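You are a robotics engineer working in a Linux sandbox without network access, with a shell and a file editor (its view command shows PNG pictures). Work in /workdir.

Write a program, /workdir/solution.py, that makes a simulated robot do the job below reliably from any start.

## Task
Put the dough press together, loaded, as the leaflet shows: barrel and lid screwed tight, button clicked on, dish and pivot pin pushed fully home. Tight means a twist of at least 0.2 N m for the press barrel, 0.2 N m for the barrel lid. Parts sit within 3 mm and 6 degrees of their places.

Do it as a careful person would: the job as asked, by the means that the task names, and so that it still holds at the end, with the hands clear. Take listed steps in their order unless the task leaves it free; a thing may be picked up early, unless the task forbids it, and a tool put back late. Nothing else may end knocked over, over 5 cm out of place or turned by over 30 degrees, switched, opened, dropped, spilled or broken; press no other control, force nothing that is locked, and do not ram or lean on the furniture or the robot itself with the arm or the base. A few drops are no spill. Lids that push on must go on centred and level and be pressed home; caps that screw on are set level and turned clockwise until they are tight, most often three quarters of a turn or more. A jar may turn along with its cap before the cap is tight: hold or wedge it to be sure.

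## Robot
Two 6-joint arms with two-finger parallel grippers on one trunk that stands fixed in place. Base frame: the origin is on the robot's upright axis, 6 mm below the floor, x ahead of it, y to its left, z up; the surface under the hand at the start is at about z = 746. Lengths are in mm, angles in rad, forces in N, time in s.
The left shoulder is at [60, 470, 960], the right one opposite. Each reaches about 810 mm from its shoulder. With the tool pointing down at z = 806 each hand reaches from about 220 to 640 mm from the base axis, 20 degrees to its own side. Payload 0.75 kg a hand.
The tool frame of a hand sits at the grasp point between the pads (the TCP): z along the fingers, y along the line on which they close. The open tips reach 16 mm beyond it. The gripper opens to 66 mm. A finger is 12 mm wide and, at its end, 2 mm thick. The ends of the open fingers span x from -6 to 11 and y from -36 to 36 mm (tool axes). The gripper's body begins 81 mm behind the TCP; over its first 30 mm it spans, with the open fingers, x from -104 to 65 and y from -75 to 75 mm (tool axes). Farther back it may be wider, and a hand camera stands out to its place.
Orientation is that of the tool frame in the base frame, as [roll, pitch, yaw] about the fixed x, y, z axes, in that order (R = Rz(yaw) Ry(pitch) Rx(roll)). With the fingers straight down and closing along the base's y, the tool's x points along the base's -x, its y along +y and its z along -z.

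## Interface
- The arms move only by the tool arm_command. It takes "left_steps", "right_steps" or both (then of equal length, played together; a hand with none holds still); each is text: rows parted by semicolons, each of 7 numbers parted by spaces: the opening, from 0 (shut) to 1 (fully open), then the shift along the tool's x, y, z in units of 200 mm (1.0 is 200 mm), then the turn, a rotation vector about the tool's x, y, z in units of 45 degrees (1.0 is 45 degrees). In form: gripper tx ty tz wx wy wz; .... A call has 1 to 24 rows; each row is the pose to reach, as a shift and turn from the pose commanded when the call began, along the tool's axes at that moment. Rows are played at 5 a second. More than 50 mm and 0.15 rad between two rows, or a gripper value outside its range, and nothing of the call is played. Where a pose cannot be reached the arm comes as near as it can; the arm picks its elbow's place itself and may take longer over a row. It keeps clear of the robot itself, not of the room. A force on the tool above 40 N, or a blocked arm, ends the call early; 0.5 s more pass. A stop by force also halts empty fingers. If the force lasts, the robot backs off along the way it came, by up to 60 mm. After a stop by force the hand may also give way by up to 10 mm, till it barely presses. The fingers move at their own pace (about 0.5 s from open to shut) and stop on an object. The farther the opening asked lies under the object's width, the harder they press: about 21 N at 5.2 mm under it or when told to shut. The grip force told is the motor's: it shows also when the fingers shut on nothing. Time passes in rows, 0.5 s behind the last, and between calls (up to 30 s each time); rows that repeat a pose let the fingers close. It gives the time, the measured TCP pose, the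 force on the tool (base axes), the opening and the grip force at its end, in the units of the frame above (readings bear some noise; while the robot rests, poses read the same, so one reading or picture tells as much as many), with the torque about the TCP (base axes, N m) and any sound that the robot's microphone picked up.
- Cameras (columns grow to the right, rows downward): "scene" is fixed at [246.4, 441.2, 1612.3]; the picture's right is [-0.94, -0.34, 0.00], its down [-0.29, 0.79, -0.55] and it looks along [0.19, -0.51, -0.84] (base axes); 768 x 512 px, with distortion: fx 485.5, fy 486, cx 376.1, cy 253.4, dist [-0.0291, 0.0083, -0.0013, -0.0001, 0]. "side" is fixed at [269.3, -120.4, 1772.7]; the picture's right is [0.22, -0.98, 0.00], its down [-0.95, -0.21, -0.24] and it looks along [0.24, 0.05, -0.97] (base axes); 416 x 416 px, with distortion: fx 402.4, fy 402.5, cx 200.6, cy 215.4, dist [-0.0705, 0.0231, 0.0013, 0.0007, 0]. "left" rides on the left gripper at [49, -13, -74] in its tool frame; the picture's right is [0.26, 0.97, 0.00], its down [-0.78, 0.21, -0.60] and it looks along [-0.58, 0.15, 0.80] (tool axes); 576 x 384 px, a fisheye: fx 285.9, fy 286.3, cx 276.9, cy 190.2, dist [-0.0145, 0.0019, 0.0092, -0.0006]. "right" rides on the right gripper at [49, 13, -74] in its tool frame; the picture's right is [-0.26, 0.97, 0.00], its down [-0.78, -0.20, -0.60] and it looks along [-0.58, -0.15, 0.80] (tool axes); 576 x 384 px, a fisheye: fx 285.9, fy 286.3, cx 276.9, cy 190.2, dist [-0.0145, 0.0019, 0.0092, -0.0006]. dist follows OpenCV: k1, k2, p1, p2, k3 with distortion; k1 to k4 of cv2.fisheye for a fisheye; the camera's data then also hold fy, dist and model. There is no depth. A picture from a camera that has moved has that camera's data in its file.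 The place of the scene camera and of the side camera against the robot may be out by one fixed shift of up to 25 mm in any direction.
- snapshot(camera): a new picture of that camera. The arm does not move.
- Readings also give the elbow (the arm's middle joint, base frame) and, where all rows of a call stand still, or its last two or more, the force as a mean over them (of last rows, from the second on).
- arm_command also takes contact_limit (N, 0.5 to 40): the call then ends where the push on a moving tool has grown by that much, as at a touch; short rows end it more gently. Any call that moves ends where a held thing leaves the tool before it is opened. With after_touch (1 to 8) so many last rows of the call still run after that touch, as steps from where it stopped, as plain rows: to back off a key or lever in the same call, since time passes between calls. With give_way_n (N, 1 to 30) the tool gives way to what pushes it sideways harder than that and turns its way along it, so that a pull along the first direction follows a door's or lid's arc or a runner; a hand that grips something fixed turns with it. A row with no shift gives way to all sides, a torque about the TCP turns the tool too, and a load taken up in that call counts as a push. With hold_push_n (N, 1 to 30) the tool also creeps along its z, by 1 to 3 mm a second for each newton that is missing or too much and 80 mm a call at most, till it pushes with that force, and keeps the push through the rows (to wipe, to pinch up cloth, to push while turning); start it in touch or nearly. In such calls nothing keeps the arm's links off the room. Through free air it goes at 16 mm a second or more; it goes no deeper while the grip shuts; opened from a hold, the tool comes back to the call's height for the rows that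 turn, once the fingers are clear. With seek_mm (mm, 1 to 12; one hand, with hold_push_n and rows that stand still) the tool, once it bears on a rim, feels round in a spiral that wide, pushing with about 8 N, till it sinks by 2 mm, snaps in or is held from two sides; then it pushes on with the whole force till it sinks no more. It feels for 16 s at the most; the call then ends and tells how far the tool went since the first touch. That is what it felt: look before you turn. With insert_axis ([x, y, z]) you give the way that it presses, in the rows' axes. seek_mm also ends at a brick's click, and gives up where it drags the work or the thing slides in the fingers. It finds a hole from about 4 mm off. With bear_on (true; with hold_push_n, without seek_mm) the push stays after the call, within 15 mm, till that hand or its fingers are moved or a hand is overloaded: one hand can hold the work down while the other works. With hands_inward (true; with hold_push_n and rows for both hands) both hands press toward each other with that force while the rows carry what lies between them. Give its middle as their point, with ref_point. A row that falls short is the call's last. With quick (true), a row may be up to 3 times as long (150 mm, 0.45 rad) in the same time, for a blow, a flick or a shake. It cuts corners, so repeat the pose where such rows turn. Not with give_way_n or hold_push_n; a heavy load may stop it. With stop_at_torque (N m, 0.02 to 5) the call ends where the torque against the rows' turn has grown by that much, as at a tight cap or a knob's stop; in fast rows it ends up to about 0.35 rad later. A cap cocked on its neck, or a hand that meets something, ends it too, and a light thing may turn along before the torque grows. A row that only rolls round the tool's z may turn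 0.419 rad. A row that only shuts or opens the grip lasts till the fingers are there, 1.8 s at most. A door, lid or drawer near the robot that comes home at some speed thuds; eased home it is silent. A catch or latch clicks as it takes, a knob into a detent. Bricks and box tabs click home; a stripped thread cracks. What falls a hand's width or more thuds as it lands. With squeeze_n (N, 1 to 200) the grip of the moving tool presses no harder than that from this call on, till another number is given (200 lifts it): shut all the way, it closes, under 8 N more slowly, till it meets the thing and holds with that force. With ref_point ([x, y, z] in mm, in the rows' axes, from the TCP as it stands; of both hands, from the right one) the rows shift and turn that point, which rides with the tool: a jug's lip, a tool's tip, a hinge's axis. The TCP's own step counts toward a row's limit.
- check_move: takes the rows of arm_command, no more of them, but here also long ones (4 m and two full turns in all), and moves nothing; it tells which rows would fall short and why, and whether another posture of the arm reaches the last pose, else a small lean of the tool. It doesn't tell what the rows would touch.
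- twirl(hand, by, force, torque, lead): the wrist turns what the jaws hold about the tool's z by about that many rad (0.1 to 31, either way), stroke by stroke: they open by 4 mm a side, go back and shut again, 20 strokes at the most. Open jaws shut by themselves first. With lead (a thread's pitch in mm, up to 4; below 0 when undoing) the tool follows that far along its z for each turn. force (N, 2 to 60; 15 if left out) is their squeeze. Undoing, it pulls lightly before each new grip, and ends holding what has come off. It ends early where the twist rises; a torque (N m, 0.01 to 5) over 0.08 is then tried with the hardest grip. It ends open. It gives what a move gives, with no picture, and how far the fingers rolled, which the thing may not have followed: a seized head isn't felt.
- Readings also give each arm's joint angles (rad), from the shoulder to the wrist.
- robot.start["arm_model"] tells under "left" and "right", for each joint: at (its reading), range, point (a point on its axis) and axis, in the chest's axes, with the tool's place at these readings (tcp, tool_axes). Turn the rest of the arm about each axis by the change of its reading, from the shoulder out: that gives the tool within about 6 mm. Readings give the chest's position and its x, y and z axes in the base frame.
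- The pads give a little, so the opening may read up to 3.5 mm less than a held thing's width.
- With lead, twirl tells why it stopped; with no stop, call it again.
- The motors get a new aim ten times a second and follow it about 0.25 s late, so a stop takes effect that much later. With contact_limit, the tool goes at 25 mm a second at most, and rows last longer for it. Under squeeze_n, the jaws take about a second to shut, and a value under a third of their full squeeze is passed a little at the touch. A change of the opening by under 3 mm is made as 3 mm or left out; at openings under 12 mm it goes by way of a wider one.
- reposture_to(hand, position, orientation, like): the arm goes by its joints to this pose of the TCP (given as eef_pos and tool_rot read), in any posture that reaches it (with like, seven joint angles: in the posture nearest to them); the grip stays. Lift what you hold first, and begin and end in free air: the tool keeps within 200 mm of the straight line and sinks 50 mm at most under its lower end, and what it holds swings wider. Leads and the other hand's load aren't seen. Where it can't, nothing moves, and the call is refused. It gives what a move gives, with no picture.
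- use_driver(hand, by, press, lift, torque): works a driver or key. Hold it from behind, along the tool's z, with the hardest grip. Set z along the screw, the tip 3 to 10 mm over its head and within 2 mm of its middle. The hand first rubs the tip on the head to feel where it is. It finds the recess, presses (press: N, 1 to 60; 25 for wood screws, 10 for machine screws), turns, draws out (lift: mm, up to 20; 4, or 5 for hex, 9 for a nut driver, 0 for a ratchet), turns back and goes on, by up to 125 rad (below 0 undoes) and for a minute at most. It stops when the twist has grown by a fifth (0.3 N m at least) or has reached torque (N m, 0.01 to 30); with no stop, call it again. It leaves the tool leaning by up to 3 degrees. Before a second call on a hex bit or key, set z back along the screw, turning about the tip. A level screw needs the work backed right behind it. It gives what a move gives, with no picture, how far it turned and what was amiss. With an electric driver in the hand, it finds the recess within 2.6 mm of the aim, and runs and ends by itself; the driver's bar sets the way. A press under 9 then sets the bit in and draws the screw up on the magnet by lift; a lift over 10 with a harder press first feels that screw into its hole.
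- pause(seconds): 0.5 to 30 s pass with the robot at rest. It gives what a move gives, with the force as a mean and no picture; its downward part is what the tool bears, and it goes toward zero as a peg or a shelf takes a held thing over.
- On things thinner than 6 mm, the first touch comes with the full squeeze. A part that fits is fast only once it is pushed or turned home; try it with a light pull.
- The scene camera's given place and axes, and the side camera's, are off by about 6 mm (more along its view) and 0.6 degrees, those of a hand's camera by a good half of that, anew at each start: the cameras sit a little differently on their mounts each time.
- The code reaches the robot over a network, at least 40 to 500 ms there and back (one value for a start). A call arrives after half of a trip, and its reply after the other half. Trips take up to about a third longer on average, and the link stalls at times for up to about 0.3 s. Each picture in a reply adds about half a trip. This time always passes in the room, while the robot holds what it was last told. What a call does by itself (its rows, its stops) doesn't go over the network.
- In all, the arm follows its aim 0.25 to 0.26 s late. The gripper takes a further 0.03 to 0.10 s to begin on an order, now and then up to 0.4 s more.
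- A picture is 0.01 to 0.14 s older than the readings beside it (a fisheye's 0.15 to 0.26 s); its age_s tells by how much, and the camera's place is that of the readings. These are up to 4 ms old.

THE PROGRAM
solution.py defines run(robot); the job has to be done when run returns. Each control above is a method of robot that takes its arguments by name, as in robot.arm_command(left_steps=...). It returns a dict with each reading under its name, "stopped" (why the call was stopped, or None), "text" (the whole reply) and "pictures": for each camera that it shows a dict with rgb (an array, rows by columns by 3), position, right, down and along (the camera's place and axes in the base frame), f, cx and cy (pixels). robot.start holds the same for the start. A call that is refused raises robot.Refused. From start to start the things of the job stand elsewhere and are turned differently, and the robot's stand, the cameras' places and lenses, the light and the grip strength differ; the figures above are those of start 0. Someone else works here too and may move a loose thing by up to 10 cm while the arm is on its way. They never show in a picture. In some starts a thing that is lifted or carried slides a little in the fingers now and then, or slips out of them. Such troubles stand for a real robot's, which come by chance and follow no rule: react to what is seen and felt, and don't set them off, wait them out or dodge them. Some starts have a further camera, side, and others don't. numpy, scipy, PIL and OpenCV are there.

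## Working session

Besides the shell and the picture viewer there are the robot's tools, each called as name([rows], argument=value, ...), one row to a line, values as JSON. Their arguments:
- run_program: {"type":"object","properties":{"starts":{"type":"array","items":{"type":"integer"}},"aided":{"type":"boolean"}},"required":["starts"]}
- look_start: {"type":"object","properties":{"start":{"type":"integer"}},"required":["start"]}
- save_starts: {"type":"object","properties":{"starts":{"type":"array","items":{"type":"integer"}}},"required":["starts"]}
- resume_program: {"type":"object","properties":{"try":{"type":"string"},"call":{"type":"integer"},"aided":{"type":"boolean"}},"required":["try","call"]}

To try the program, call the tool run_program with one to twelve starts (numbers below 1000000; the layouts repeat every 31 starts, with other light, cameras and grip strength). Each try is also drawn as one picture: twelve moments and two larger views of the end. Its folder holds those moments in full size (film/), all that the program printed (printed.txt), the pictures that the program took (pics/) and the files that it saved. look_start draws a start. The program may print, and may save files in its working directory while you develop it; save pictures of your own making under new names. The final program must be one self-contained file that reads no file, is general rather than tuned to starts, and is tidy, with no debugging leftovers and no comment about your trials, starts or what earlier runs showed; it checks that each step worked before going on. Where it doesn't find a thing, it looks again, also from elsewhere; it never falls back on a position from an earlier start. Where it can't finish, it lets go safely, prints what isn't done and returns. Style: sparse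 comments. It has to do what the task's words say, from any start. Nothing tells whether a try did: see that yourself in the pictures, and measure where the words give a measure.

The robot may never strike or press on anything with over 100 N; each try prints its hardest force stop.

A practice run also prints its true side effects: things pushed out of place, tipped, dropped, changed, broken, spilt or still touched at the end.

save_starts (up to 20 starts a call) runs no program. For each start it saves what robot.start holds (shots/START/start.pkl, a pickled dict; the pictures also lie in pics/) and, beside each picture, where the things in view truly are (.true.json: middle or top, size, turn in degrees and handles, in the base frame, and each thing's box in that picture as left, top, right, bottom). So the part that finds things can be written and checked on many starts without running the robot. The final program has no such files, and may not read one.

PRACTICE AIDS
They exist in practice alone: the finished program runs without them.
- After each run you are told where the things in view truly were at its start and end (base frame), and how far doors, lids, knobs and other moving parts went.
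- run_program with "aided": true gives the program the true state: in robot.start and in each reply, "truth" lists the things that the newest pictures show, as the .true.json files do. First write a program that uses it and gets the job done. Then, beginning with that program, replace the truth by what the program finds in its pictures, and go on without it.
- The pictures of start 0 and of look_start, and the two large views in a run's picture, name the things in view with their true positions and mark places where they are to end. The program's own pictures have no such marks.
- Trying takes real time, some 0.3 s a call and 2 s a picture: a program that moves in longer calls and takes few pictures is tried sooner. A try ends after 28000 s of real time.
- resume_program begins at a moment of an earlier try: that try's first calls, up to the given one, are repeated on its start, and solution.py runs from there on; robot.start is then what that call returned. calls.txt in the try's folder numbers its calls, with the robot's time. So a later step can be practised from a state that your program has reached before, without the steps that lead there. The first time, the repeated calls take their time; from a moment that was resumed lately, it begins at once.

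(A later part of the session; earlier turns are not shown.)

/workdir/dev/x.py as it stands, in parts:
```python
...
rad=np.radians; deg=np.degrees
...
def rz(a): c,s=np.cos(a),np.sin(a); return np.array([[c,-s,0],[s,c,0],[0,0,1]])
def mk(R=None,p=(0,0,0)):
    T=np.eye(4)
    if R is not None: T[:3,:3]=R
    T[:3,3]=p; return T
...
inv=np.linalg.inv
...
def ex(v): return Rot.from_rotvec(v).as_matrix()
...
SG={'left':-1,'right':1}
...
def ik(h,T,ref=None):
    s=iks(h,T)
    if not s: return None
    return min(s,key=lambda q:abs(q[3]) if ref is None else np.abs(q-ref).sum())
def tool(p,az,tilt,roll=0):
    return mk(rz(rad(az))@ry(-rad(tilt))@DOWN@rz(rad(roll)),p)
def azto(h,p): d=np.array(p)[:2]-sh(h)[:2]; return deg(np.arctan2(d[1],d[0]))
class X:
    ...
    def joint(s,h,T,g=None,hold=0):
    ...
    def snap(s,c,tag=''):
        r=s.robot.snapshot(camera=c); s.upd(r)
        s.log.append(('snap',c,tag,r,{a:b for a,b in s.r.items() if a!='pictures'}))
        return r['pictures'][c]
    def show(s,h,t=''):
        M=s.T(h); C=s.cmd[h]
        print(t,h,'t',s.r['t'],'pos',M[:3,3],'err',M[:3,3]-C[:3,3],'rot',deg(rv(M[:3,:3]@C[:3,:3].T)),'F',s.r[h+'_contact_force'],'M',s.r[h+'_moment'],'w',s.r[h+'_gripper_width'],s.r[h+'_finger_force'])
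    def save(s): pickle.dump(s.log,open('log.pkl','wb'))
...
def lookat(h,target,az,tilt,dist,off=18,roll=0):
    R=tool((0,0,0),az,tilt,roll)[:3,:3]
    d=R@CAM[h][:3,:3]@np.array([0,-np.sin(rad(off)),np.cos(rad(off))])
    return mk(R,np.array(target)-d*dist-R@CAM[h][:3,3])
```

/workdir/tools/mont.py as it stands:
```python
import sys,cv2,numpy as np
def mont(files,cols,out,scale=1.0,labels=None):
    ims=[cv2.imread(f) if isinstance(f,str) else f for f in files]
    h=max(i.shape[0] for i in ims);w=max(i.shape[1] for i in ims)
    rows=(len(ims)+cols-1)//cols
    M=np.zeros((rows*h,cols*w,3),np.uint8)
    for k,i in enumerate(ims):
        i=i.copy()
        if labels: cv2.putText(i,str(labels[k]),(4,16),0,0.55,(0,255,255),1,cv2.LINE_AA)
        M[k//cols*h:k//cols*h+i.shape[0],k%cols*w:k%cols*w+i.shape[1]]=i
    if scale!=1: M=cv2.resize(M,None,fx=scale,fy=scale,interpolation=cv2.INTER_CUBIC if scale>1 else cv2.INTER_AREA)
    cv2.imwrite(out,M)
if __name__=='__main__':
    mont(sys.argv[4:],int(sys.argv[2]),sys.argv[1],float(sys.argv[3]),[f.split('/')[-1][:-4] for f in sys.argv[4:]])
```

run_program(starts=[20], aided=true)

```text
start 20: the program ran to its end; ended at 115 s after 73 calls; force stops 0; side effects: none; picture: runs/004_start20/film.png
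truly, at the start (base frame, mm): dough press stand middle [594.0, 38.0, 841.0], turned -8.0 degrees; catch dish middle [444.0, 308.0, 747.0], turned -124.0 degrees; noodle die middle [442.0, 161.0, 746.0], turned -168.0 degrees; dough roll middle [623.0, 197.0, 763.0], turned -107.0 degrees; plunger middle [445.0, -86.0, 767.0], turned -105.0 degrees; press lever middle [580.0, -150.0, 750.0], turned -116.0 degrees; pivot pin middle [478.0, -191.0, 752.0], turned -126.0 degrees; press barrel middle [391.0, 55.0, 767.0], turned 100.0 degrees; barrel lid middle [365.0, -206.0, 748.0], turned 4.0 degrees; thrust button middle [472.0, 32.0, 747.0], turned 118.0 degrees; dough saucer middle [623.0, 197.0, 745.0], turned -107.0 degrees; pin cradle middle [475.0, -190.0, 746.0], turned -125.0 degrees
truly, at the end (base frame, mm): dough press stand middle [594.0, 38.0, 841.0], turned -8.0 degrees; catch dish middle [431.0, 319.0, 747.0], turned -136.0 degrees; noodle die middle [449.0, 162.0, 746.0], turned -159.0 degrees; dough roll middle [623.0, 197.0, 763.0], turned -107.0 degrees; plunger middle [445.0, -86.0, 767.0], turned -105.0 degrees; press lever middle [563.0, -143.0, 749.0], turned -114.0 degrees; pivot pin middle [480.0, -191.0, 752.0], turned -127.0 degrees; press barrel middle [368.0, 63.0, 767.0], turned -168.0 degrees; barrel lid middle [363.0, -205.0, 748.0], turned -2.0 degrees; thrust button middle [472.0, 32.0, 747.0], turned 118.0 degrees; pink tray middle [361.0, -541.0, 753.0], turned -96.0 degrees; pin cradle middle [478.0, -189.0, 746.0], turned -124.0 degrees; blue tiffin tin middle [567.0, -466.0, 759.0], turned -6.0 degrees; folded teal t-shirt middle [565.0, 535.0, 768.0]; folded grey t-shirt middle [559.0, 529.0, 748.0]
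51 -0.06] F [-6.9, -9.0, 2.4] M [-0.14, 0.14, 0.14] w 65.9 0.1
press barrel right t 39.1 pos [354.8  44.7 813.9] err [ 0.33 -0.77  1.84] rot [-0.02  0.33 -0.04] F [-4.8, -12.2, 0.6] M [0.2, 0.05, 0.09] w 65.9 0.1
dough roll noik
dough roll left t 46.6 pos [589.1 188.9 804.9] err [-2.61  1.24  0.51] rot [-0.17  1.    0.21] F [-8.9, 6.0, 1.9] M [0.12, 0.12, 0.12] w 65.9 0.2
dough roll left t 49.5 pos [607.  223.3 803.4] err [-1.37 -2.89 -0.99] rot [-0.09  0.43  0.21] F [-2.5, 0.8, 0.1] M [0.05, -0.21, 0.08] w 65.9 0.1
plunger right t 57.5 pos [439.8 -90.6 832.5] err [3.17 0.93 8.27] rot [ 0.51 -0.06 -0.26] F [2.0, 2.4, 2.1] M [-0.18, 0.13, 0.0] w 65.9 0.0
plunger right t 60.1 pos [ 435.1 -122.1  798.7] err [ -4.63   0.71 -12.95] rot [-0.74  1.65  0.34] F [8.4, 5.7, -3.7] M [-0.08, 0.16, 0.11] w 65.9 0.0
plunger right t 63.2 pos [404.4 -91.2 800.3] err [ -3.43  -4.   -11.35] rot [-1.1   1.31  0.12] F [-2.1, -3.6, -1.9] M [0.23, 0.0, 0.1] w 65.9 0.0
barrel lid right t 70.9 pos [ 362.4 -204.5  799.7] err [1.15 3.93 6.54] rot [ 0.65 -0.27  0.01] F [2.4, 0.9, 3.2] M [-0.15, 0.11, 0.07] w 65.9 0.1
barrel lid right t 73.5 pos [ 358.3 -230.   779.6] err [-1.9   1.98 -5.3 ] rot [-0.02  1.14  0.07] F [5.5, 3.0, -5.2] M [0.11, 0.16, 0.15] w 65.9 0.0
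barrel lid right t 77.0 pos [ 336.1 -208.2  783.7] err [-2.48 -2.41 -1.2 ] rot [-0.19  0.78 -0.09] F [-1.1, -3.3, -0.8] M [0.18, 0.1, 0.1] w 65.9 0.1
thrust button noik
thrust button right t 83.9 pos [471.1   3.5 785.1] err [-0.64 -2.65  1.61] rot [-0.61  0.62 -0.16] F [-9.7, -8.5, 2.0] M [-0.14, 0.15, 0.09] w 65.9 0.1
thrust button right t 86.8 pos [445.4  26.6 784.6] err [-1.09 -1.17  1.11] rot [-0.01  0.5   0.23] F [-6.7, -11.0, 1.5] M [0.21, -0.03, 0.08] w 65.9 0.0
pivot pin right t 95.2 pos [ 475.4 -192.   808.7] err [2.25 1.24 9.63] rot [ 0.6  -0.22 -0.23] F [1.8, 2.1, 2.9] M [-0.18, 0.17, 0.03] w 65.9 0.0
pivot pin right t 97.8 pos [ 464.6 -215.8  778.2] err [ -4.72   1.95 -11.92] rot [-0.09  1.82  0.58] F [7.9, 4.2, -4.1] M [0.02, 0.19, 0.11] w 65.9 0.1
pivot pin right t 100.8 pos [ 445.8 -190.7  780.6] err [-4.35 -3.6  -9.52] rot [-0.37  1.51 -0.01] F [-2.4, -3.2, -2.6] M [0.23, 0.02, 0.1] w 65.9 0.0
press lever noik
press lever right t 107.8 pos [ 565.2 -179.5  792.1] err [-3.9  -0.53  1.94] rot [ 0.17  1.13 -0.28] F [-9.6, -4.5, 2.9] M [-0.07, 0.2, 0.13] w 65.9 0.1
press lever right t 111.0 pos [ 547.7 -144.5  791.1] err [-1.88 -0.2   0.94] rot [0.53 0.65 0.12] F [-8.9, -8.7, 1.9] M [0.22, -0.06, 0.1] w 65.9 0.1
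```

```bash
cd /workdir; head -12 runs/004_start20/printed.txt | cut -c1-190; python3 - <<'E'
import cv2,pickle
import sys; sys.path.insert(0,'/workdir/tools')
from mont import mont
L=[l for l in pickle.load(open('runs/004_start20/log.pkl','rb')) if l[0]=='snap']
ims=[(l[2],l[3]['pictures'][l[1]]['rgb'][:,:,::-1]) for l in L[2:]]
print([(i,n) for i,(n,_) in enumerate(ims)])
mont([i[:300,70:500] for n,i in ims[:12]],4,'v/m.png',1.1,[n for n,i in ims[:12]])
mont([i[:300,70:500] for n,i in ims[12:]],4,'v/m2.png',1.1,[n for n,i in ims[12:]])
E
```

```text
catch dish left t 7.6 pos [444.1 307.2 797.4] err [ 4.13 -1.91  5.87] rot [-0.78 -0.29  0.09] F [1.2, -0.3, 2.3] M [0.13, 0.17, -0.03] w 65.9 0.1
catch dish left t 10.1 pos [418.2 300.  776.4] err [-1.26  0.13 -7.09] rot [0.51 0.97 0.42] F [5.6, -4.3, -4.1] M [0.18, 0.01, 0.15] w 65.9 0.0
catch dish left t 13.6 pos [432.4 327.4 785.5] err [ 0.67 -3.36  2.01] rot [-0.2 -0.3 -0.2] F [-1.6, -0.9, 1.8] M [0.19, -0.16, 0.07] w 65.9 0.0
noodle die left t 21.9 pos [440.1 161.7 798.2] err [ 1.39 -1.36  8.31] rot [-0.68 -0.34  0.37] F [3.1, -1.3, 3.1] M [0.09, 0.16, 0.03] w 65.9 0.0
noodle die left t 24.4 pos [416.5 162.3 772.3] err [-0.23  2.23 -9.79] rot [0.86 0.91 0.47] F [4.8, -6.1, -4.1] M [0.16, -0.02, 0.17] w 65.9 0.1
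noodle die left t 27.5 pos [435.1 182.9 779.9] err [-1.6  -2.83 -2.19] rot [ 0.04  0.29 -0.01] F [4.5, -2.7, -0.7] M [0.0, 0.14, -0.15] w 65.9 0.0
press barrel noik
press barrel right t 36.0 pos [392.5  13.7 813.4] err [-1.55 -3.67  1.34] rot [-0.56  0.51 -0.06] F [-6.9, -9.0, 2.4] M [-0.14, 0.14, 0.14] w 65.9 0.1
press barrel right t 39.1 pos [354.8  44.7 813.9] err [ 0.33 -0.77  1.84] rot [-0.02  0.33 -0.04] F [-4.8, -12.2, 0.6] M [0.2, 0.05, 0.09] w 65.9 0.1
dough roll noik
dough roll left t 46.6 pos [589.1 188.9 804.9] err [-2.61  1.24  0.51] rot [-0.17  1.    0.21] F [-8.9, 6.0, 1.9] M [0.12, 0.12, 0.12] w 65.9 0.2
dough roll left t 49.5 pos [607.  223.3 803.4] err [-1.37 -2.89 -0.99] rot [-0.09  0.43  0.21] F [-2.5, 0.8, 0.1] M [0.05, -0.21, 0.08] w 65.9 0.1
[(0, 'catch dish'), (1, 'catch dish'), (2, 'catch dish'), (3, 'noodle die'), (4, 'noodle die'), (5, 'noodle die'), (6, 'press barrel'), (7, 'press barrel'), (8, 'dough roll'), (9, 'dough roll'), (10, 'plunger'), (11, 'plunger'), (12, 'plunger'), (13, 'barrel lid'), (14, 'barrel lid'), (15, 'barrel lid'), (16, 'thrust button'), (17, 'thrust button'), (18, 'pivot pin'), (19, 'pivot pin'), (20, 'pivot pin'), (21, 'press lever'), (22, 'press lever')]
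```

View /workdir/v/m.png

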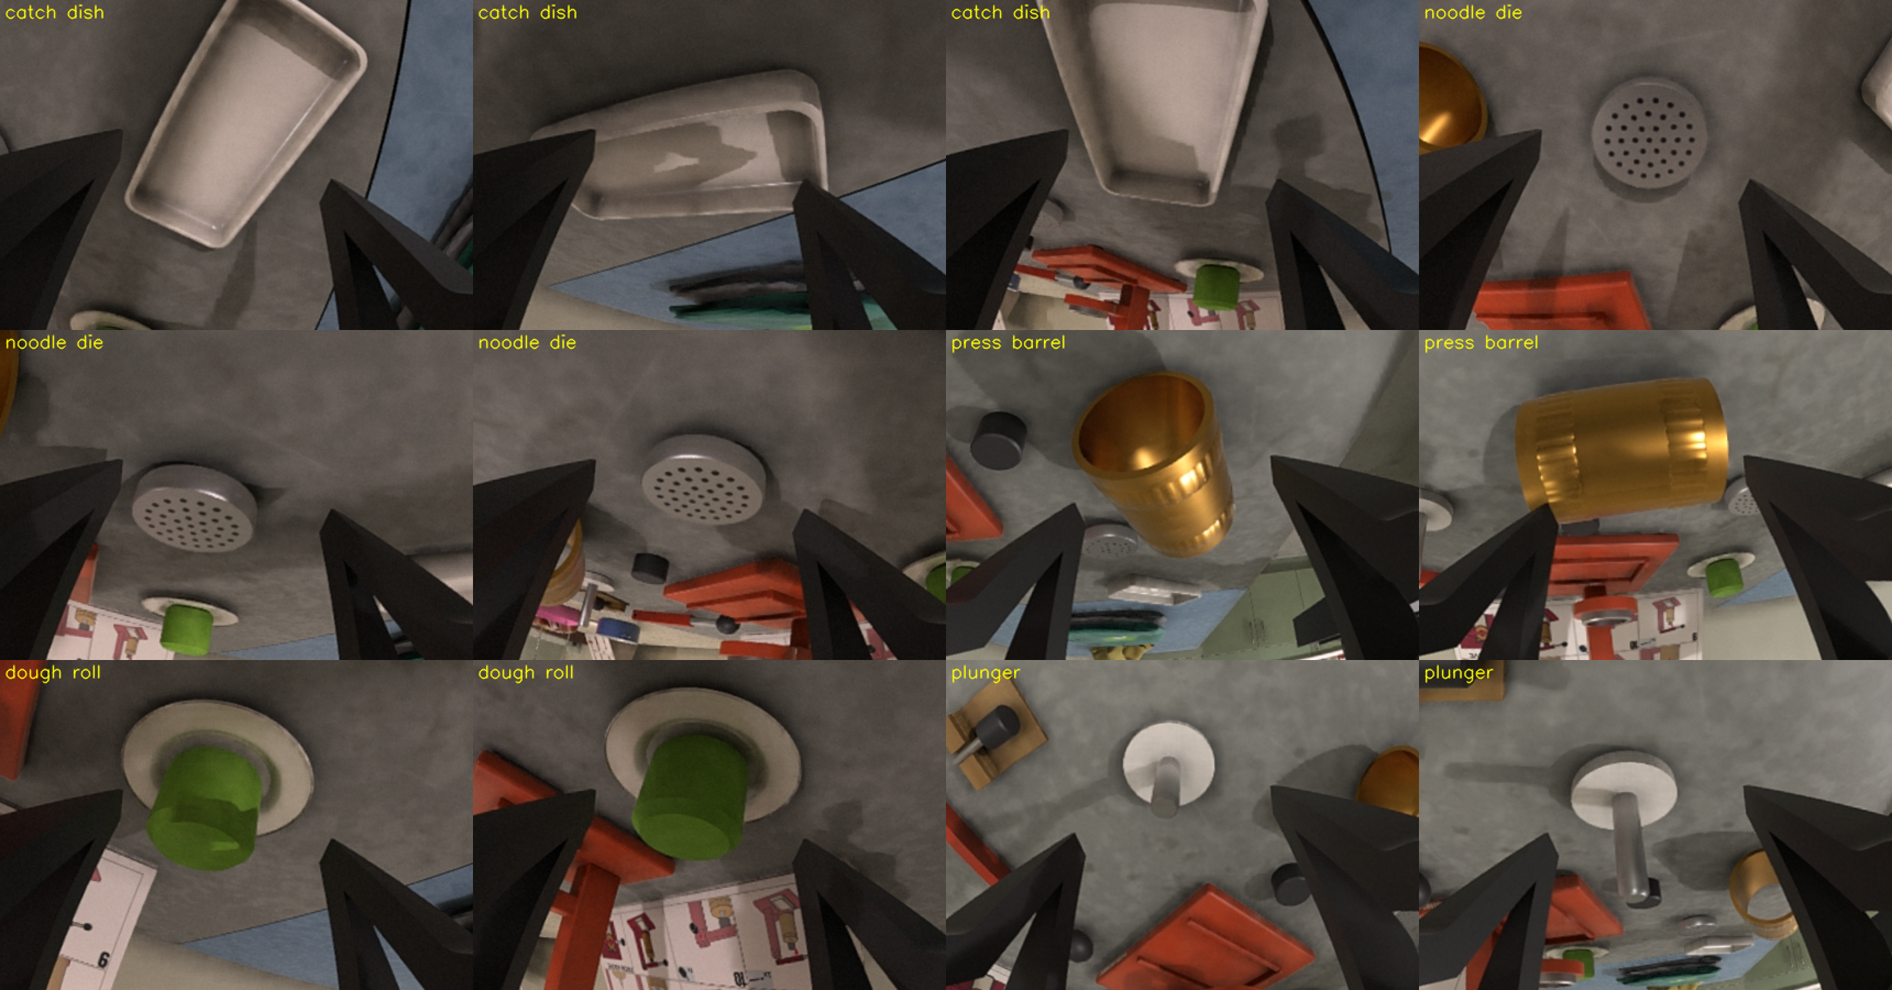

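View /workdir/v/m2.png

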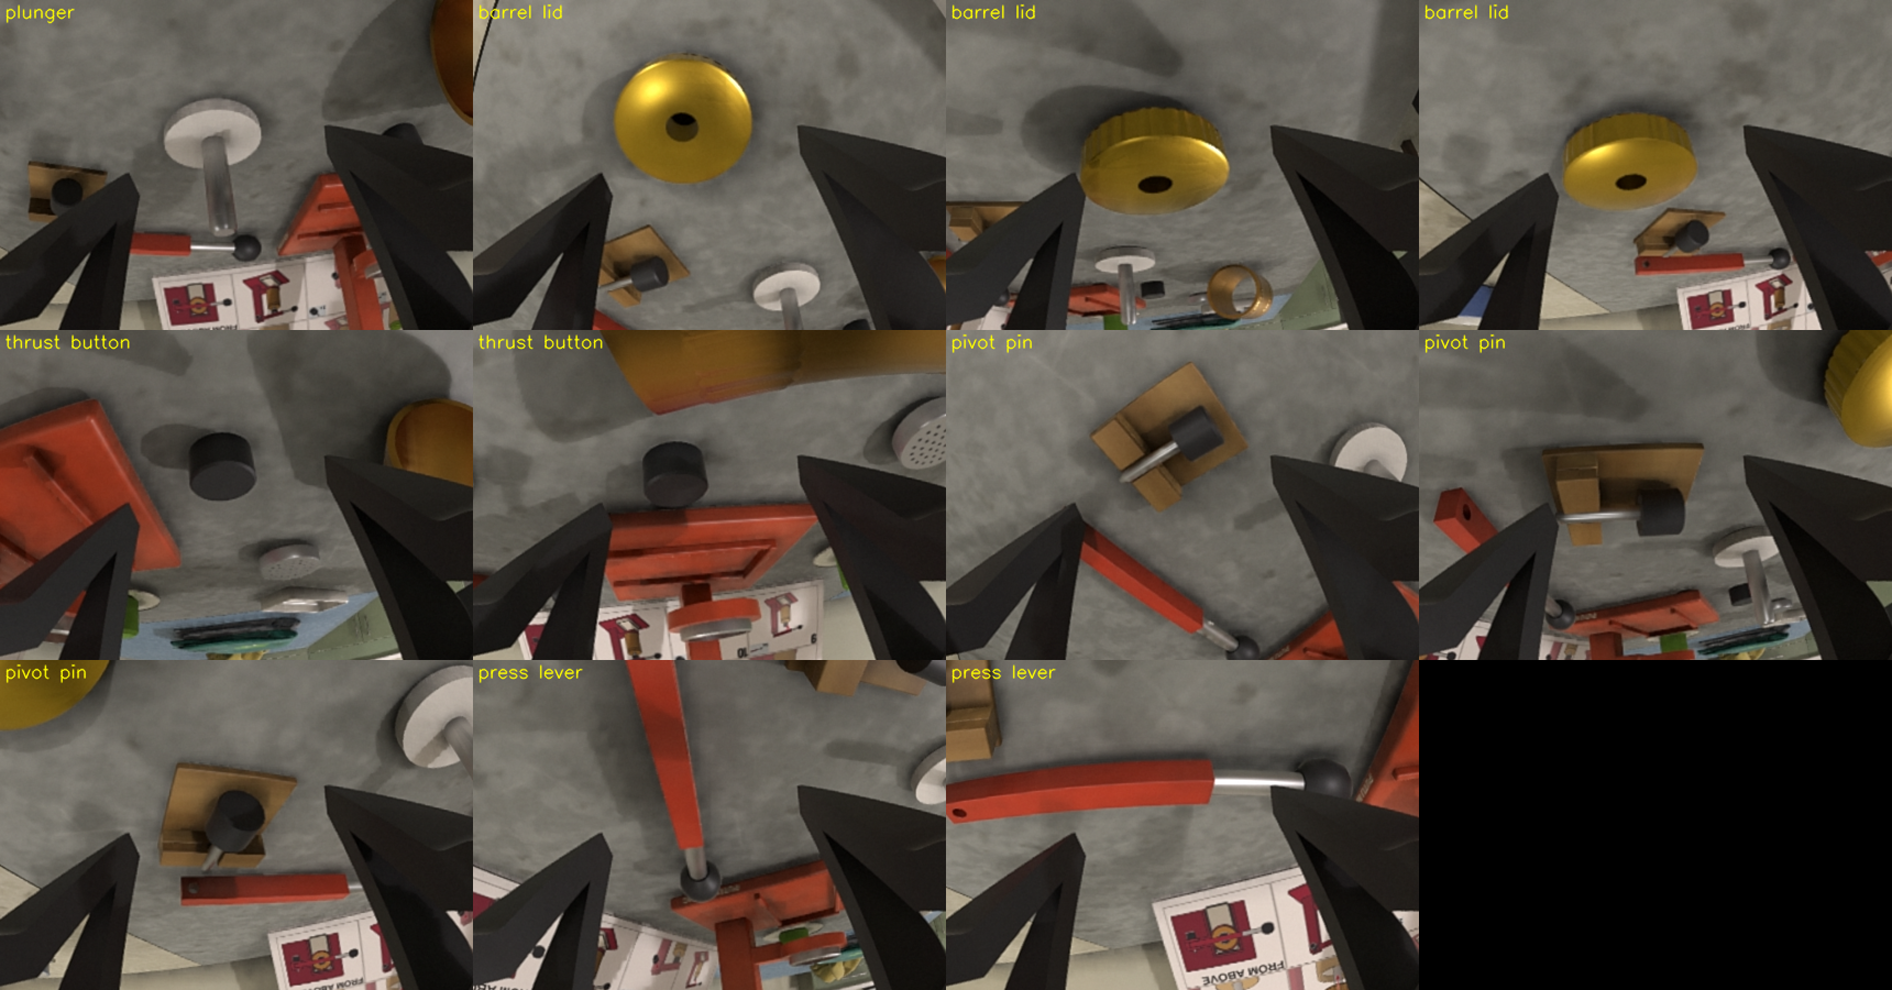

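```bash
cd /workdir; cat > solution.py <<'E'
import sys; sys.path.insert(0,'/workdir/dev')
from x import *
def run(robot):
    x=X(robot); tt=x.truth
    st=tt['dough press stand']; z0=st['foot_top_z'][0]
    S=mk(rz(rad(st['yaw'])),st['centre'][:2]+[z0])
    park={h:tool((300,-SG[h]*380,1080),0,0) for h in SG}
    for h in SG: x.joint(h,park[h])
    x.snap('scene'); x.snap('side')
    rng=np.random.default_rng(0)
    def clear(T):
        pts=np.array([[a,b,c,1] for a in(-104,0,65) for b in(-75,0,75) for c in(-81,-130)]+[[0,b,c,1] for b in(-40,0,40) for c in(16,-30)])
        P=(inv(S)@T@pts.T).T
        return P[:,2].min()>95 and all(p[2]>240 or np.hypot(p[0]+45,p[1])>65 for p in P)
    for h in SG:
        c=S@[0,0,80,1]; az=azto(h,c)
        for daz,tilt,dist,tg,roll in [(0,0,300,(0,0,60),0),(0,25,280,(0,0,80),0),(35,25,260,(0,0,80),0),(60,20,260,(0,0,80),0),(-35,25,260,(0,0,80),0),(-60,20,260,(0,0,80),0),(0,45,240,(0,0,100),0),(30,45,240,(0,0,100),0),(-30,45,240,(0,0,100),0),(0,30,170,(-45,0,190),0),(40,30,170,(-45,0,190),0),(-40,30,170,(-45,0,190),0),(0,0,160,(-45,0,190),0),(0,10,190,(35,0,60),0),(0,0,300,(0,0,60),80),(0,0,300,(0,0,60),-80)]:
            T=lookat(h,(S@[*tg,1])[:3],az+daz,tilt,dist,off=14,roll=roll)
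            if ik(h,T) is None or not clear(T): print('skip',daz,tilt,dist,ik(h,T) is None); continue
            x.joint(h,tool((T[0,3]*.8,T[1,3]*.6-SG[h]*.4*470,1060),az,20))
            x.joint(h,T,hold=2); x.show(h); x.snap(h,'stand')
        x.joint(h,tool((T[0,3]*.8,T[1,3]*.6-SG[h]*.4*470,1060),az,20))
        x.joint(h,park[h])
    x.save()
E
```

```text
(no output)
```

run_program(starts=[9], aided=true)

```text
start 9: the program ran to its end; ended at 150 s after 89 calls; force stops 0; side effects: none; picture: runs/005_start9/film.png
truly, at the start (base frame, mm): dough press stand middle [381.0, 22.0, 851.0], turned 172.0 degrees; catch dish middle [409.0, 331.0, 757.0], turned -169.0 degrees; noodle die middle [599.0, 169.0, 755.0], turned 66.0 degrees; dough roll middle [591.0, 318.0, 773.0], turned -84.0 degrees; plunger middle [356.0, 188.0, 777.0], turned -16.0 degrees; press lever middle [595.0, -128.0, 759.0], turned -120.0 degrees; pivot pin middle [478.0, -204.0, 762.0], turned -111.0 degrees; press barrel middle [633.0, 43.0, 777.0], turned 106.0 degrees; barrel lid middle [328.0, -188.0, 758.0], turned -174.0 degrees; thrust button middle [439.0, 185.0, 756.0], turned -92.0 degrees; pin cradle middle [475.0, -204.0, 756.0], turned -110.0 degrees
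truly, at the end (base frame, mm): dough press stand middle [381.0, 22.0, 851.0], turned 172.0 degrees; catch dish middle [409.0, 331.0, 757.0], turned -169.0 degrees; noodle die middle [599.0, 169.0, 755.0], turned 66.0 degrees; dough roll middle [591.0, 318.0, 773.0], turned -84.0 degrees; plunger middle [356.0, 188.0, 777.0], turned -16.0 degrees; press lever middle [595.0, -128.0, 759.0], turned -120.0 degrees; pivot pin middle [478.0, -204.0, 762.0], turned -111.0 degrees; press barrel middle [633.0, 43.0, 777.0], turned 106.0 degrees; barrel lid middle [328.0, -188.0, 758.0], turned -174.0 degrees; thrust button middle [439.0, 185.0, 756.0], turned -92.0 degrees; pink tray middle [408.0, -512.0, 763.0], turned -89.0 degrees; pin cradle middle [475.0, -204.0, 756.0], turned -110.0 degrees; folded teal t-shirt middle [484.0, 580.0, 778.0]; folded grey t-shirt middle [478.0, 574.0, 758.0]; blue tiffin tin middle [604.0, -413.0, 769.0], turned 1.0 degrees; dough saucer middle [591.0, 318.0, 755.0], turned -84.0 degrees
.1 0.0
 left t 59.6 pos [ 369.2   27.5 1005.2] err [-2.99  1.42  3.06] rot [-0.03 -0.01 -0.05] F [-4.9, 10.2, -3.6] M [-0.16, 0.01, -0.09] w 66.1 0.0
 left t 64.3 pos [ 426.3   71.8 1003. ] err [-0.18  1.71  0.86] rot [-0.2  -0.02  0.4 ] F [-8.6, 6.7, -2.1] M [0.01, -0.06, 0.05] w 66.1 0.0
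skip 0 0 160 True
 left t 69.0 pos [319.5  56.6 908.5] err [0.44 0.48 4.82] rot [-0.31 -0.11 -0.16] F [-5.3, 7.9, -1.2] M [-0.16, -0.06, -0.02] w 66.1 0.1
 left t 74.7 pos [ 414.6   79.  1012.9] err [0.15 0.45 2.4 ] rot [-0.59  0.13  0.27] F [-9.7, 12.1, -5.9] M [-0.17, -0.12, 0.0] w 66.1 0.0
skip 0 0 300 True
 right t 85.0 pos [ 332.1  -24.8 1016.6] err [-0.93 -1.91  6.1 ] rot [0.3  0.05 0.05] F [-7.6, -13.4, -5.3] M [0.24, -0.08, 0.04] w 66.1 0.1
 right t 89.7 pos [298.9 -82.5 973.2] err [-0.21 -4.13  2.17] rot [ 0.03  0.08 -0.03] F [-3.4, -7.3, -0.6] M [-0.16, 0.14, 0.03] w 66.1 0.1
 right t 94.0 pos [373.7 -96.3 959.6] err [ 0.78 -3.77  2.1 ] rot [ 0.08  0.4  -0.27] F [-6.0, -5.6, -0.7] M [-0.05, 0.11, 0.05] w 66.1 0.0
 right t 98.8 pos [416.1 -76.4 967.9] err [-0.68 -1.64  0.93] rot [ 0.11  0.15 -0.39] F [-10.1, -9.1, -2.4] M [0.02, -0.18, -0.07] w 66.1 0.0
 right t 104.0 pos [270.8 -13.  959.8] err [ 0.18 -3.42  2.3 ] rot [ 0.07  0.05 -0.15] F [-2.3, -8.1, -0.9] M [-0.11, 0.1, -0.07] w 66.1 0.0
 right t 108.9 pos [280.5  38.5 969.5] err [ 1.18 -0.89  2.53] rot [-0.04 -0.28  0.1 ] F [-3.6, -14.5, -3.4] M [0.18, -0.02, 0.07] w 66.1 0.0
 right t 114.2 pos [301.5 -84.7 932. ] err [ 1.62 -0.52  9.08] rot [ 0.62 -0.48  0.16] F [0.2, 0.9, 2.8] M [-0.1, 0.04, -0.03] w 66.1 0.1
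 right t 119.5 pos [ 362.5 -111.1  926.8] err [-1.34 -0.58  3.88] rot [ 0.37 -0.08  0.18] F [-1.3, -2.2, 1.7] M [-0.04, 0.07, 0.16] w 66.1 0.1
 right t 125.3 pos [259.3 -33.  927.7] err [ 1.64 -3.6   4.78] rot [-0.   -0.23 -0.48] F [-2.0, -6.7, 0.8] M [-0.14, -0.03, -0.17] w 66.1 0.0
 right t 130.4 pos [ 391.1  -30.5 1002.8] err [-2.1  -2.55  0.66] rot [-0.03  0.53 -0.11] F [-5.3, -7.5, -2.7] M [-0.15, 0.12, 0.03] w 66.1 0.1
 right t 134.9 pos [ 428.8  -41.7 1005.9] err [-0.05 -3.17  3.76] rot [ 0.03 -0.03 -0.49] F [-8.8, -8.2, -4.1] M [0.05, -0.12, -0.1] w 66.1 0.1
 right t 139.6 pos [ 371.9   -1.6 1002.8] err [-0.79 -4.67  0.66] rot [-0.03  0.21  0.13] F [-4.6, -9.7, -2.7] M [-0.02, 0.09, -0.02] w 66.1 0.1
skip 0 0 160 True
 right t 144.5 pos [319.8  -3.3 908.1] err [-0.56  0.24  4.42] rot [ 0.05 -0.07  0.1 ] F [-5.3, -9.7, -1.0] M [0.16, -0.05, 0.02] w 66.1 0.1
skip 0 0 300 True
skip 0 0 300 True
```

```bash
cd /workdir; python3 - <<'E'
import cv2,pickle
import sys; sys.path.insert(0,'/workdir/tools')
from mont import mont
L=[l for l in pickle.load(open('runs/005_start9/log.pkl','rb')) if l[0]=='snap']
ims=[(l[1],l[3]['pictures'][l[1]]['rgb'][::-1,::-1,::-1]) for l in L[2:]]
print(len(ims))
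mont([i[:,60:520] for n,i in ims],7,'v/m.png',0.6,[str(k)+n for k,(n,i) in enumerate(ims)])
E
```

```text
27
```

View /workdir/v/m.png

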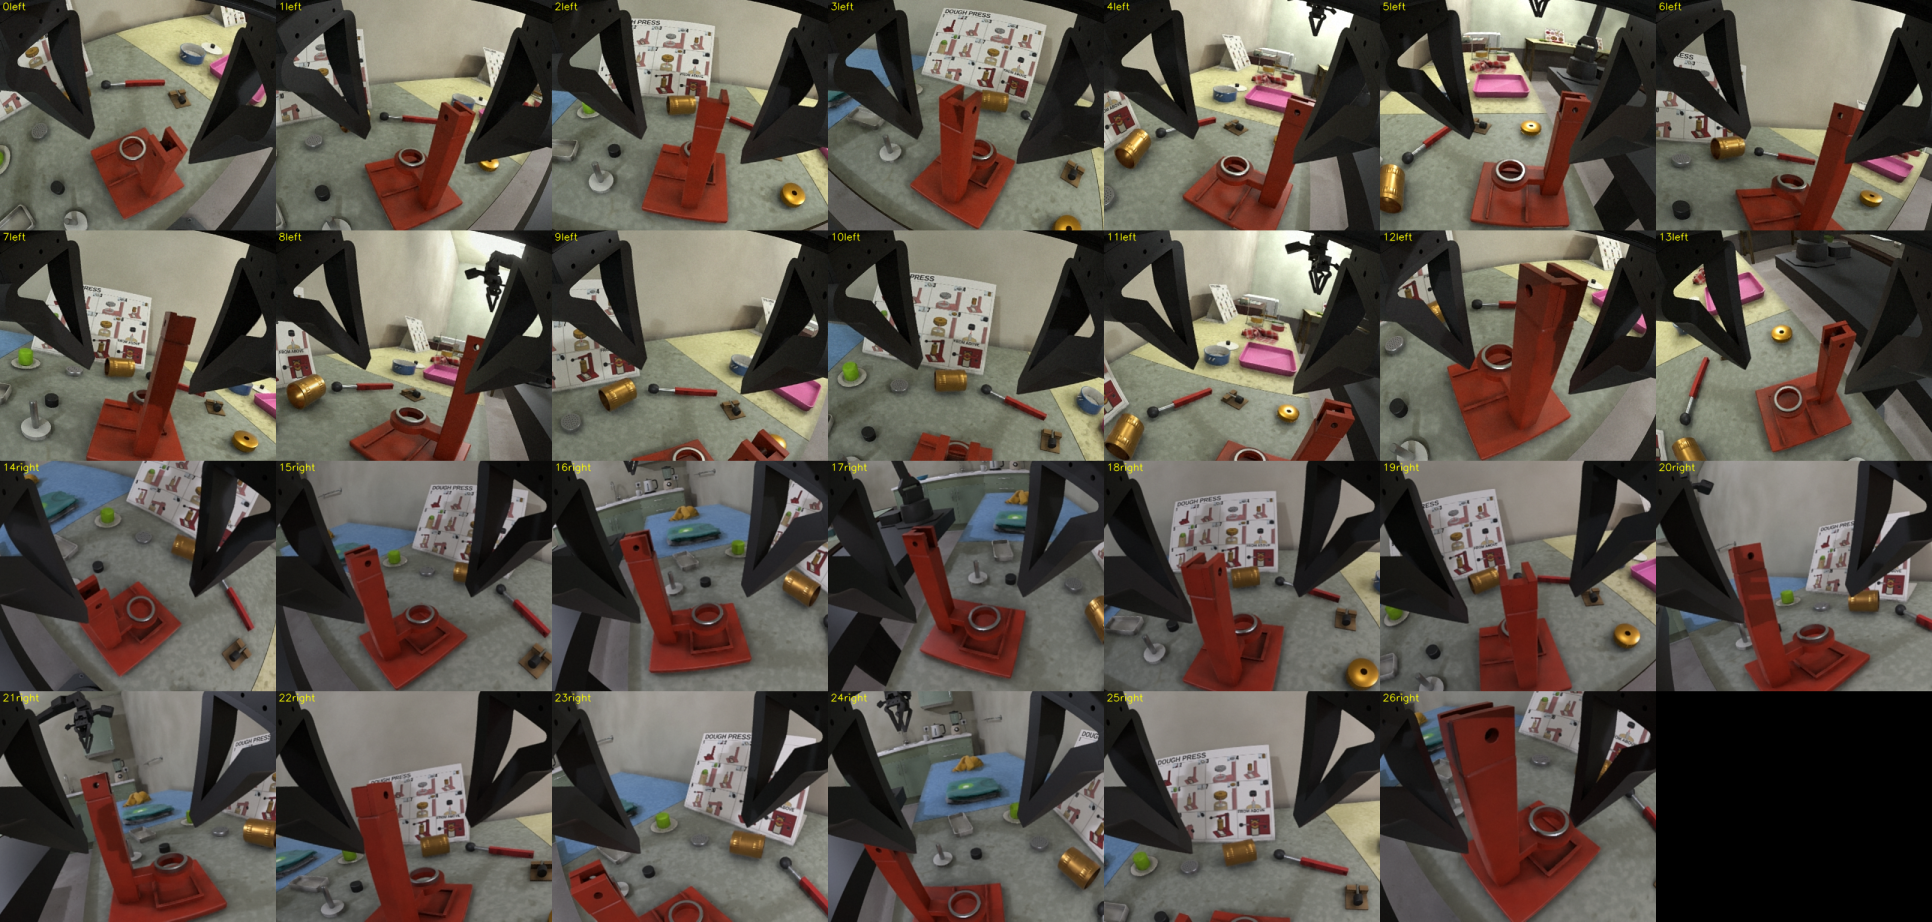

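```bash
cd /workdir; python3 - <<'E'
import cv2,pickle,numpy as np
import sys; sys.path.insert(0,'/workdir/tools')
from mont import mont
L=[l for l in pickle.load(open('runs/005_start9/log.pkl','rb')) if l[0]=='snap']
ims=[l[3]['pictures'][l[1]]['rgb'][::-1,::-1,::-1] for l in L[2:]]
g=lambda i:(255*(i/255.)**0.65).astype(np.uint8)
mont([g(ims[5])[140:,190:430],g(ims[16])[110:354,150:390],g(ims[13])[140:,190:430],g(ims[26])[130:374,140:380],g(ims[12])[30:274,170:410],g(ims[26])[10:254,100:340]],3,'v/m.png',2.7)
E
```

```text
(no output)
```

View /workdir/v/m.png

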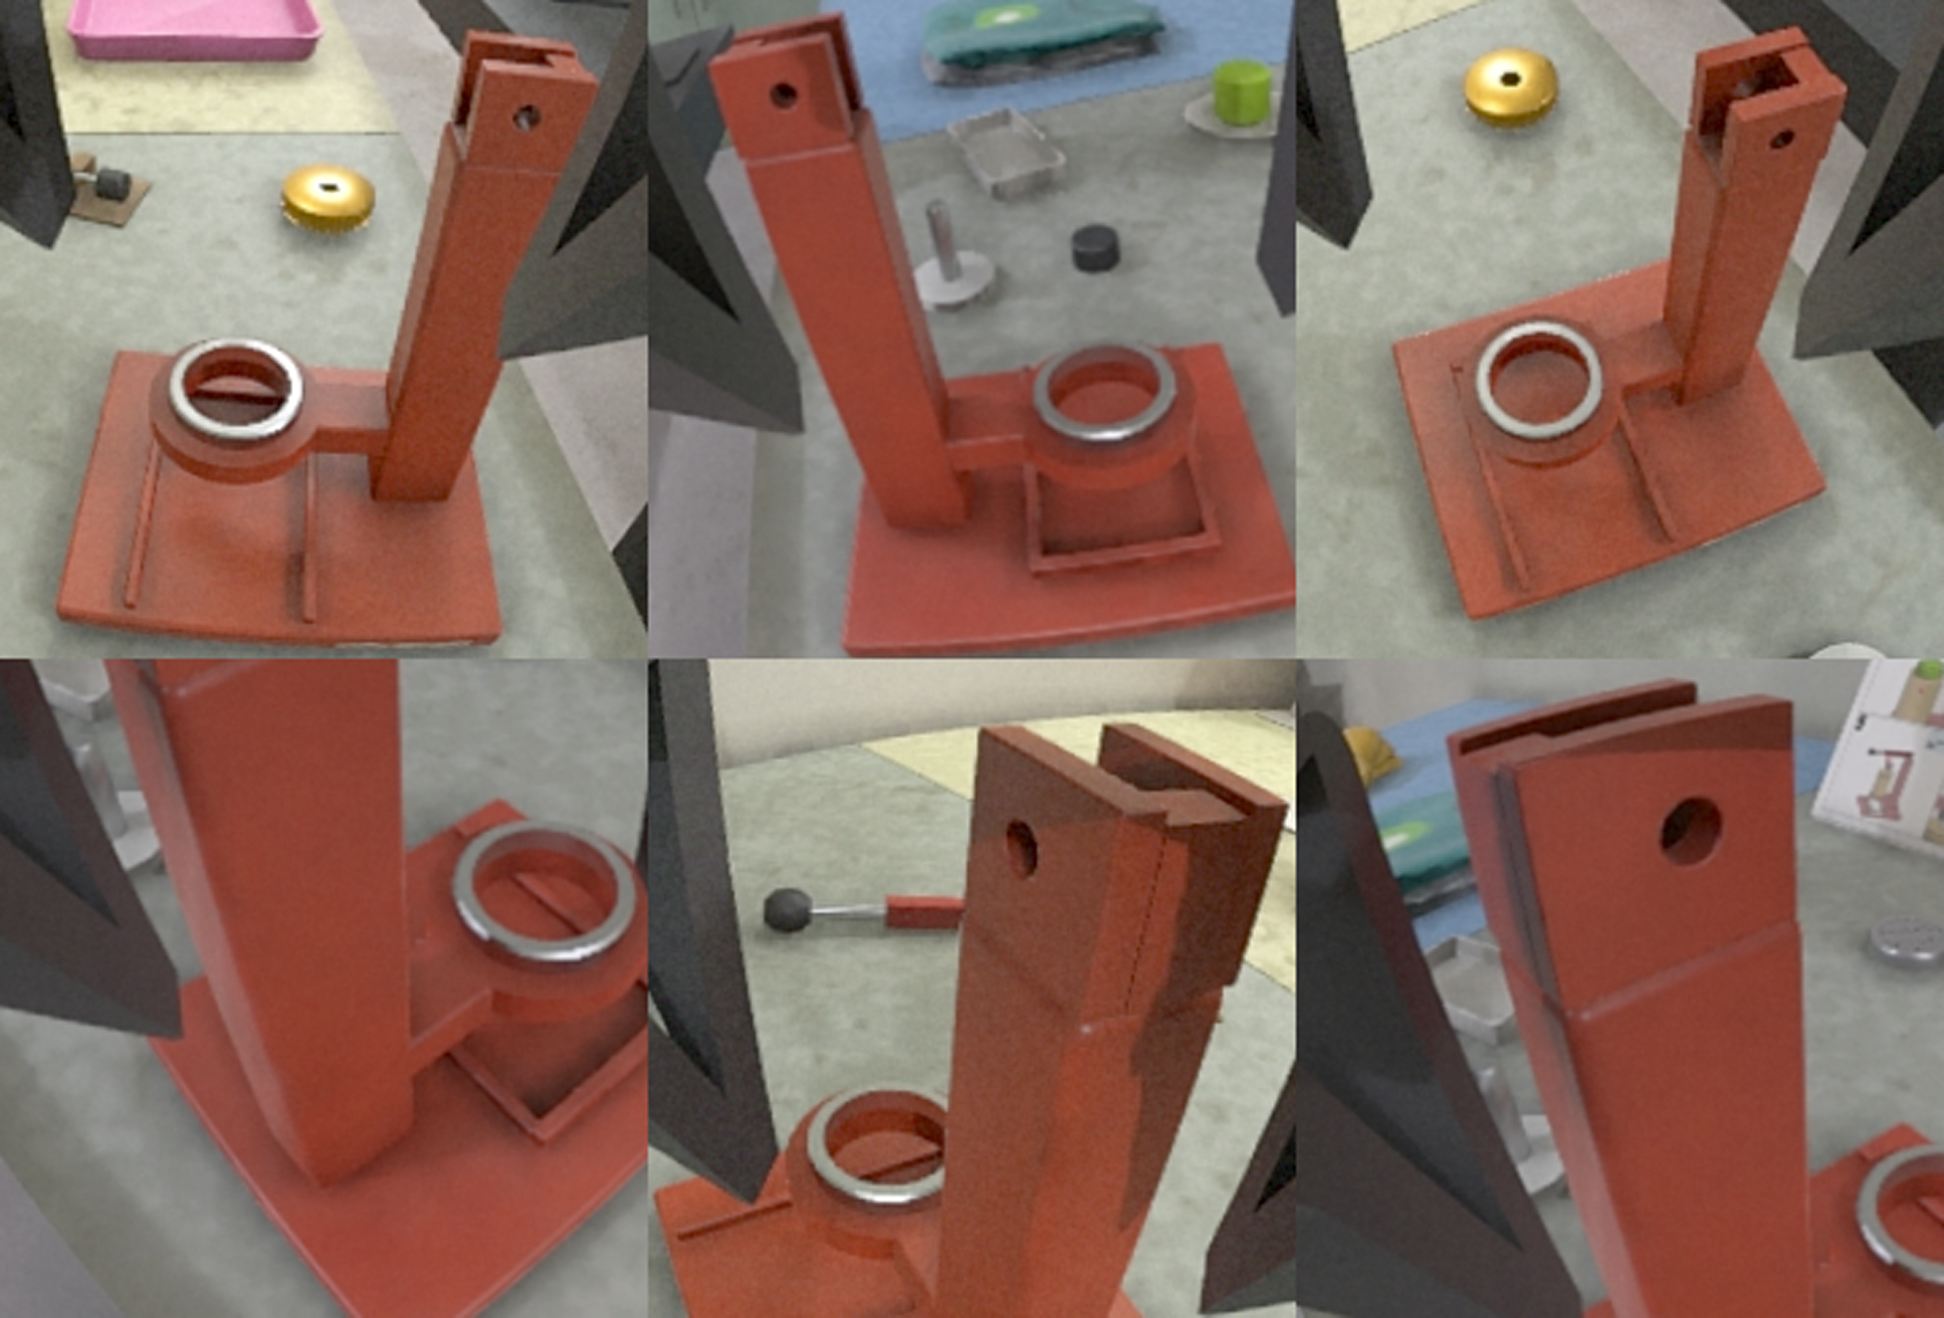

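```bash
cd /workdir; cat > dev/vis0.py <<'E'
from x import *
import cv2
def campose(p): 
    R=np.c_[p['right'],p['down'],p['along']]; U,_,V=np.linalg.svd(R); return mk(U@V,p['position'])
def proj(p,P):
    x,y,z=P[...,0],P[...,1],P[...,2]; k=p['dist']
    if p['model']=='fisheye':
        r=np.hypot(x,y)+1e-9; t=np.arctan2(r,z); t2=t*t; s=t*(1+t2*(k[0]+t2*(k[1]+t2*(k[2]+t2*k[3]))))/r; a,b=x*s,y*s
    else:
        x,y=x/z,y/z; r2=x*x+y*y; s=1+r2*(k[0]+r2*(k[1]+r2*k[4])); a=x*s+2*k[2]*x*y+k[3]*(r2+2*x*x); b=y*s+k[2]*(r2+2*y*y)+2*k[3]*x*y
    return np.stack([p['f']*a+p['cx'],p['fy']*b+p['cy']],-1)
def app(T,P): return np.asarray(P,float)@T[:3,:3].T+T[:3,3]
def tw(v): return mk(ex(v[3:6]),v[:3])
def snaps(run): return [l for l in pickle.load(open(f'/workdir/runs/{run}/log.pkl','rb')) if l[0]=='snap']
E
python3 - <<'E'
import sys; sys.path.insert(0,'/workdir/dev')
from vis0 import *
from scipy.optimize import least_squares
L=snaps('005_start9')[2:]
S=mk(rz(rad(172)),(381,22,748))
def px(u,v,x0,y0,ox,oy=0): return np.array([575-((u-ox)/2.7+x0-.3),383-((v-oy)/2.7+y0-.3)])
obs={5:(190,140,0,dict(A=(57,606),B=(500,632),C=(120,352),f1=(376,499),f2=(448,499),t1=(483,70),t2=(600,80),h=(526,117),r=(236,387),e1=(131,604),e2=(310,618),u1=(468,31),u2=(573,43),k1=(462,162),k2=(560,175),br=(317,427))),
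13:(190,140,1296,dict(A=(1470,612),B=(1825,486),C=(1394,346),f1=(1686,402),f2=(1742,383),t1=(1731,110),t2=(1845,88),h=(1783,138),r=(1540,378),e1=(1524,585),e2=(1673,537),u1=(1696,54),u2=(1802,29),k1=(1724,184),br=(1622,385),s1=(1453,366))),
16:(150,110,648,dict(D=(846,640),A=(1224,345),r=(1105,388),u2=(709,62),u1=(829,38),t1=(840,16),s1=(1221,547),s2=(1030,570)))}
known=dict(A=(-82.5,-70,8),B=(82.5,-70,8),C=(-82.5,70,8),D=(82.5,70,8))
names=sorted({k for o in obs.values() for k in o[3] if k not in known and k!='s2'})
def f(v):
    P=dict(known); P.update({n:v[18+3*i:21+3*i] for i,n in enumerate(names)}); r=[]
    for j,(i,(x0,y0,ox,o)) in enumerate(obs.items()):
        p=L[i][3]['pictures'][L[i][1]]; T=inv(campose(p)@tw(v[6*j:6*j+6]))@S
        for n,uv in o.items():
            if n in P: r+=list(proj(p,app(T,P[n]))-px(*uv,x0,y0,ox))
        r+=list(v[6*j:6*j+3]/30)+list(v[6*j+3:6*j+6]/.2)
    r+=[(P['t1'][2]-206),(P['t2'][2]-206),P['f1'][2]-8]
    return r
s=least_squares(f,np.r_[np.zeros(18),np.tile([0,0,50.],len(names))])
print(np.abs(s.fun).max())
for j in range(3): print(s.x[6*j:6*j+3],deg(s.x[6*j+3:6*j+6]))
for i,n in enumerate(names): print(n,s.x[18+3*i:21+3*i])
E
```

```text
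1.0383200870221572
[-14.51  -0.88 -14.15] [-3.49  3.45 -0.5 ]
[-17.47  -4.68 -12.88] [-3.92  3.27 -0.11]
[-6.    7.91 -1.95] [ 5.31  1.28 -1.23]
br [ 9.08 -7.53 58.08]
e1 [-55.82 -63.7    7.81]
e2 [ 10.74 -65.38  12.23]
f1 [39.42 -6.26  8.05]
f2 [68.   -8.9  12.44]
h [ 53.42 -13.55 194.59]
k1 [ 39.38  -9.94 177.3 ]
k2 [ 313.53  540.94 -163.08]
r [-21.49   3.54  65.29]
s1 [-57.67  45.42  15.69]
t1 [ 40.26  -8.25 205.23]
t2 [ 71.81 -12.48 206.31]
u1 [ 39.35  12.67 206.7 ]
u2 [ 72.74  12.92 206.1 ]
```

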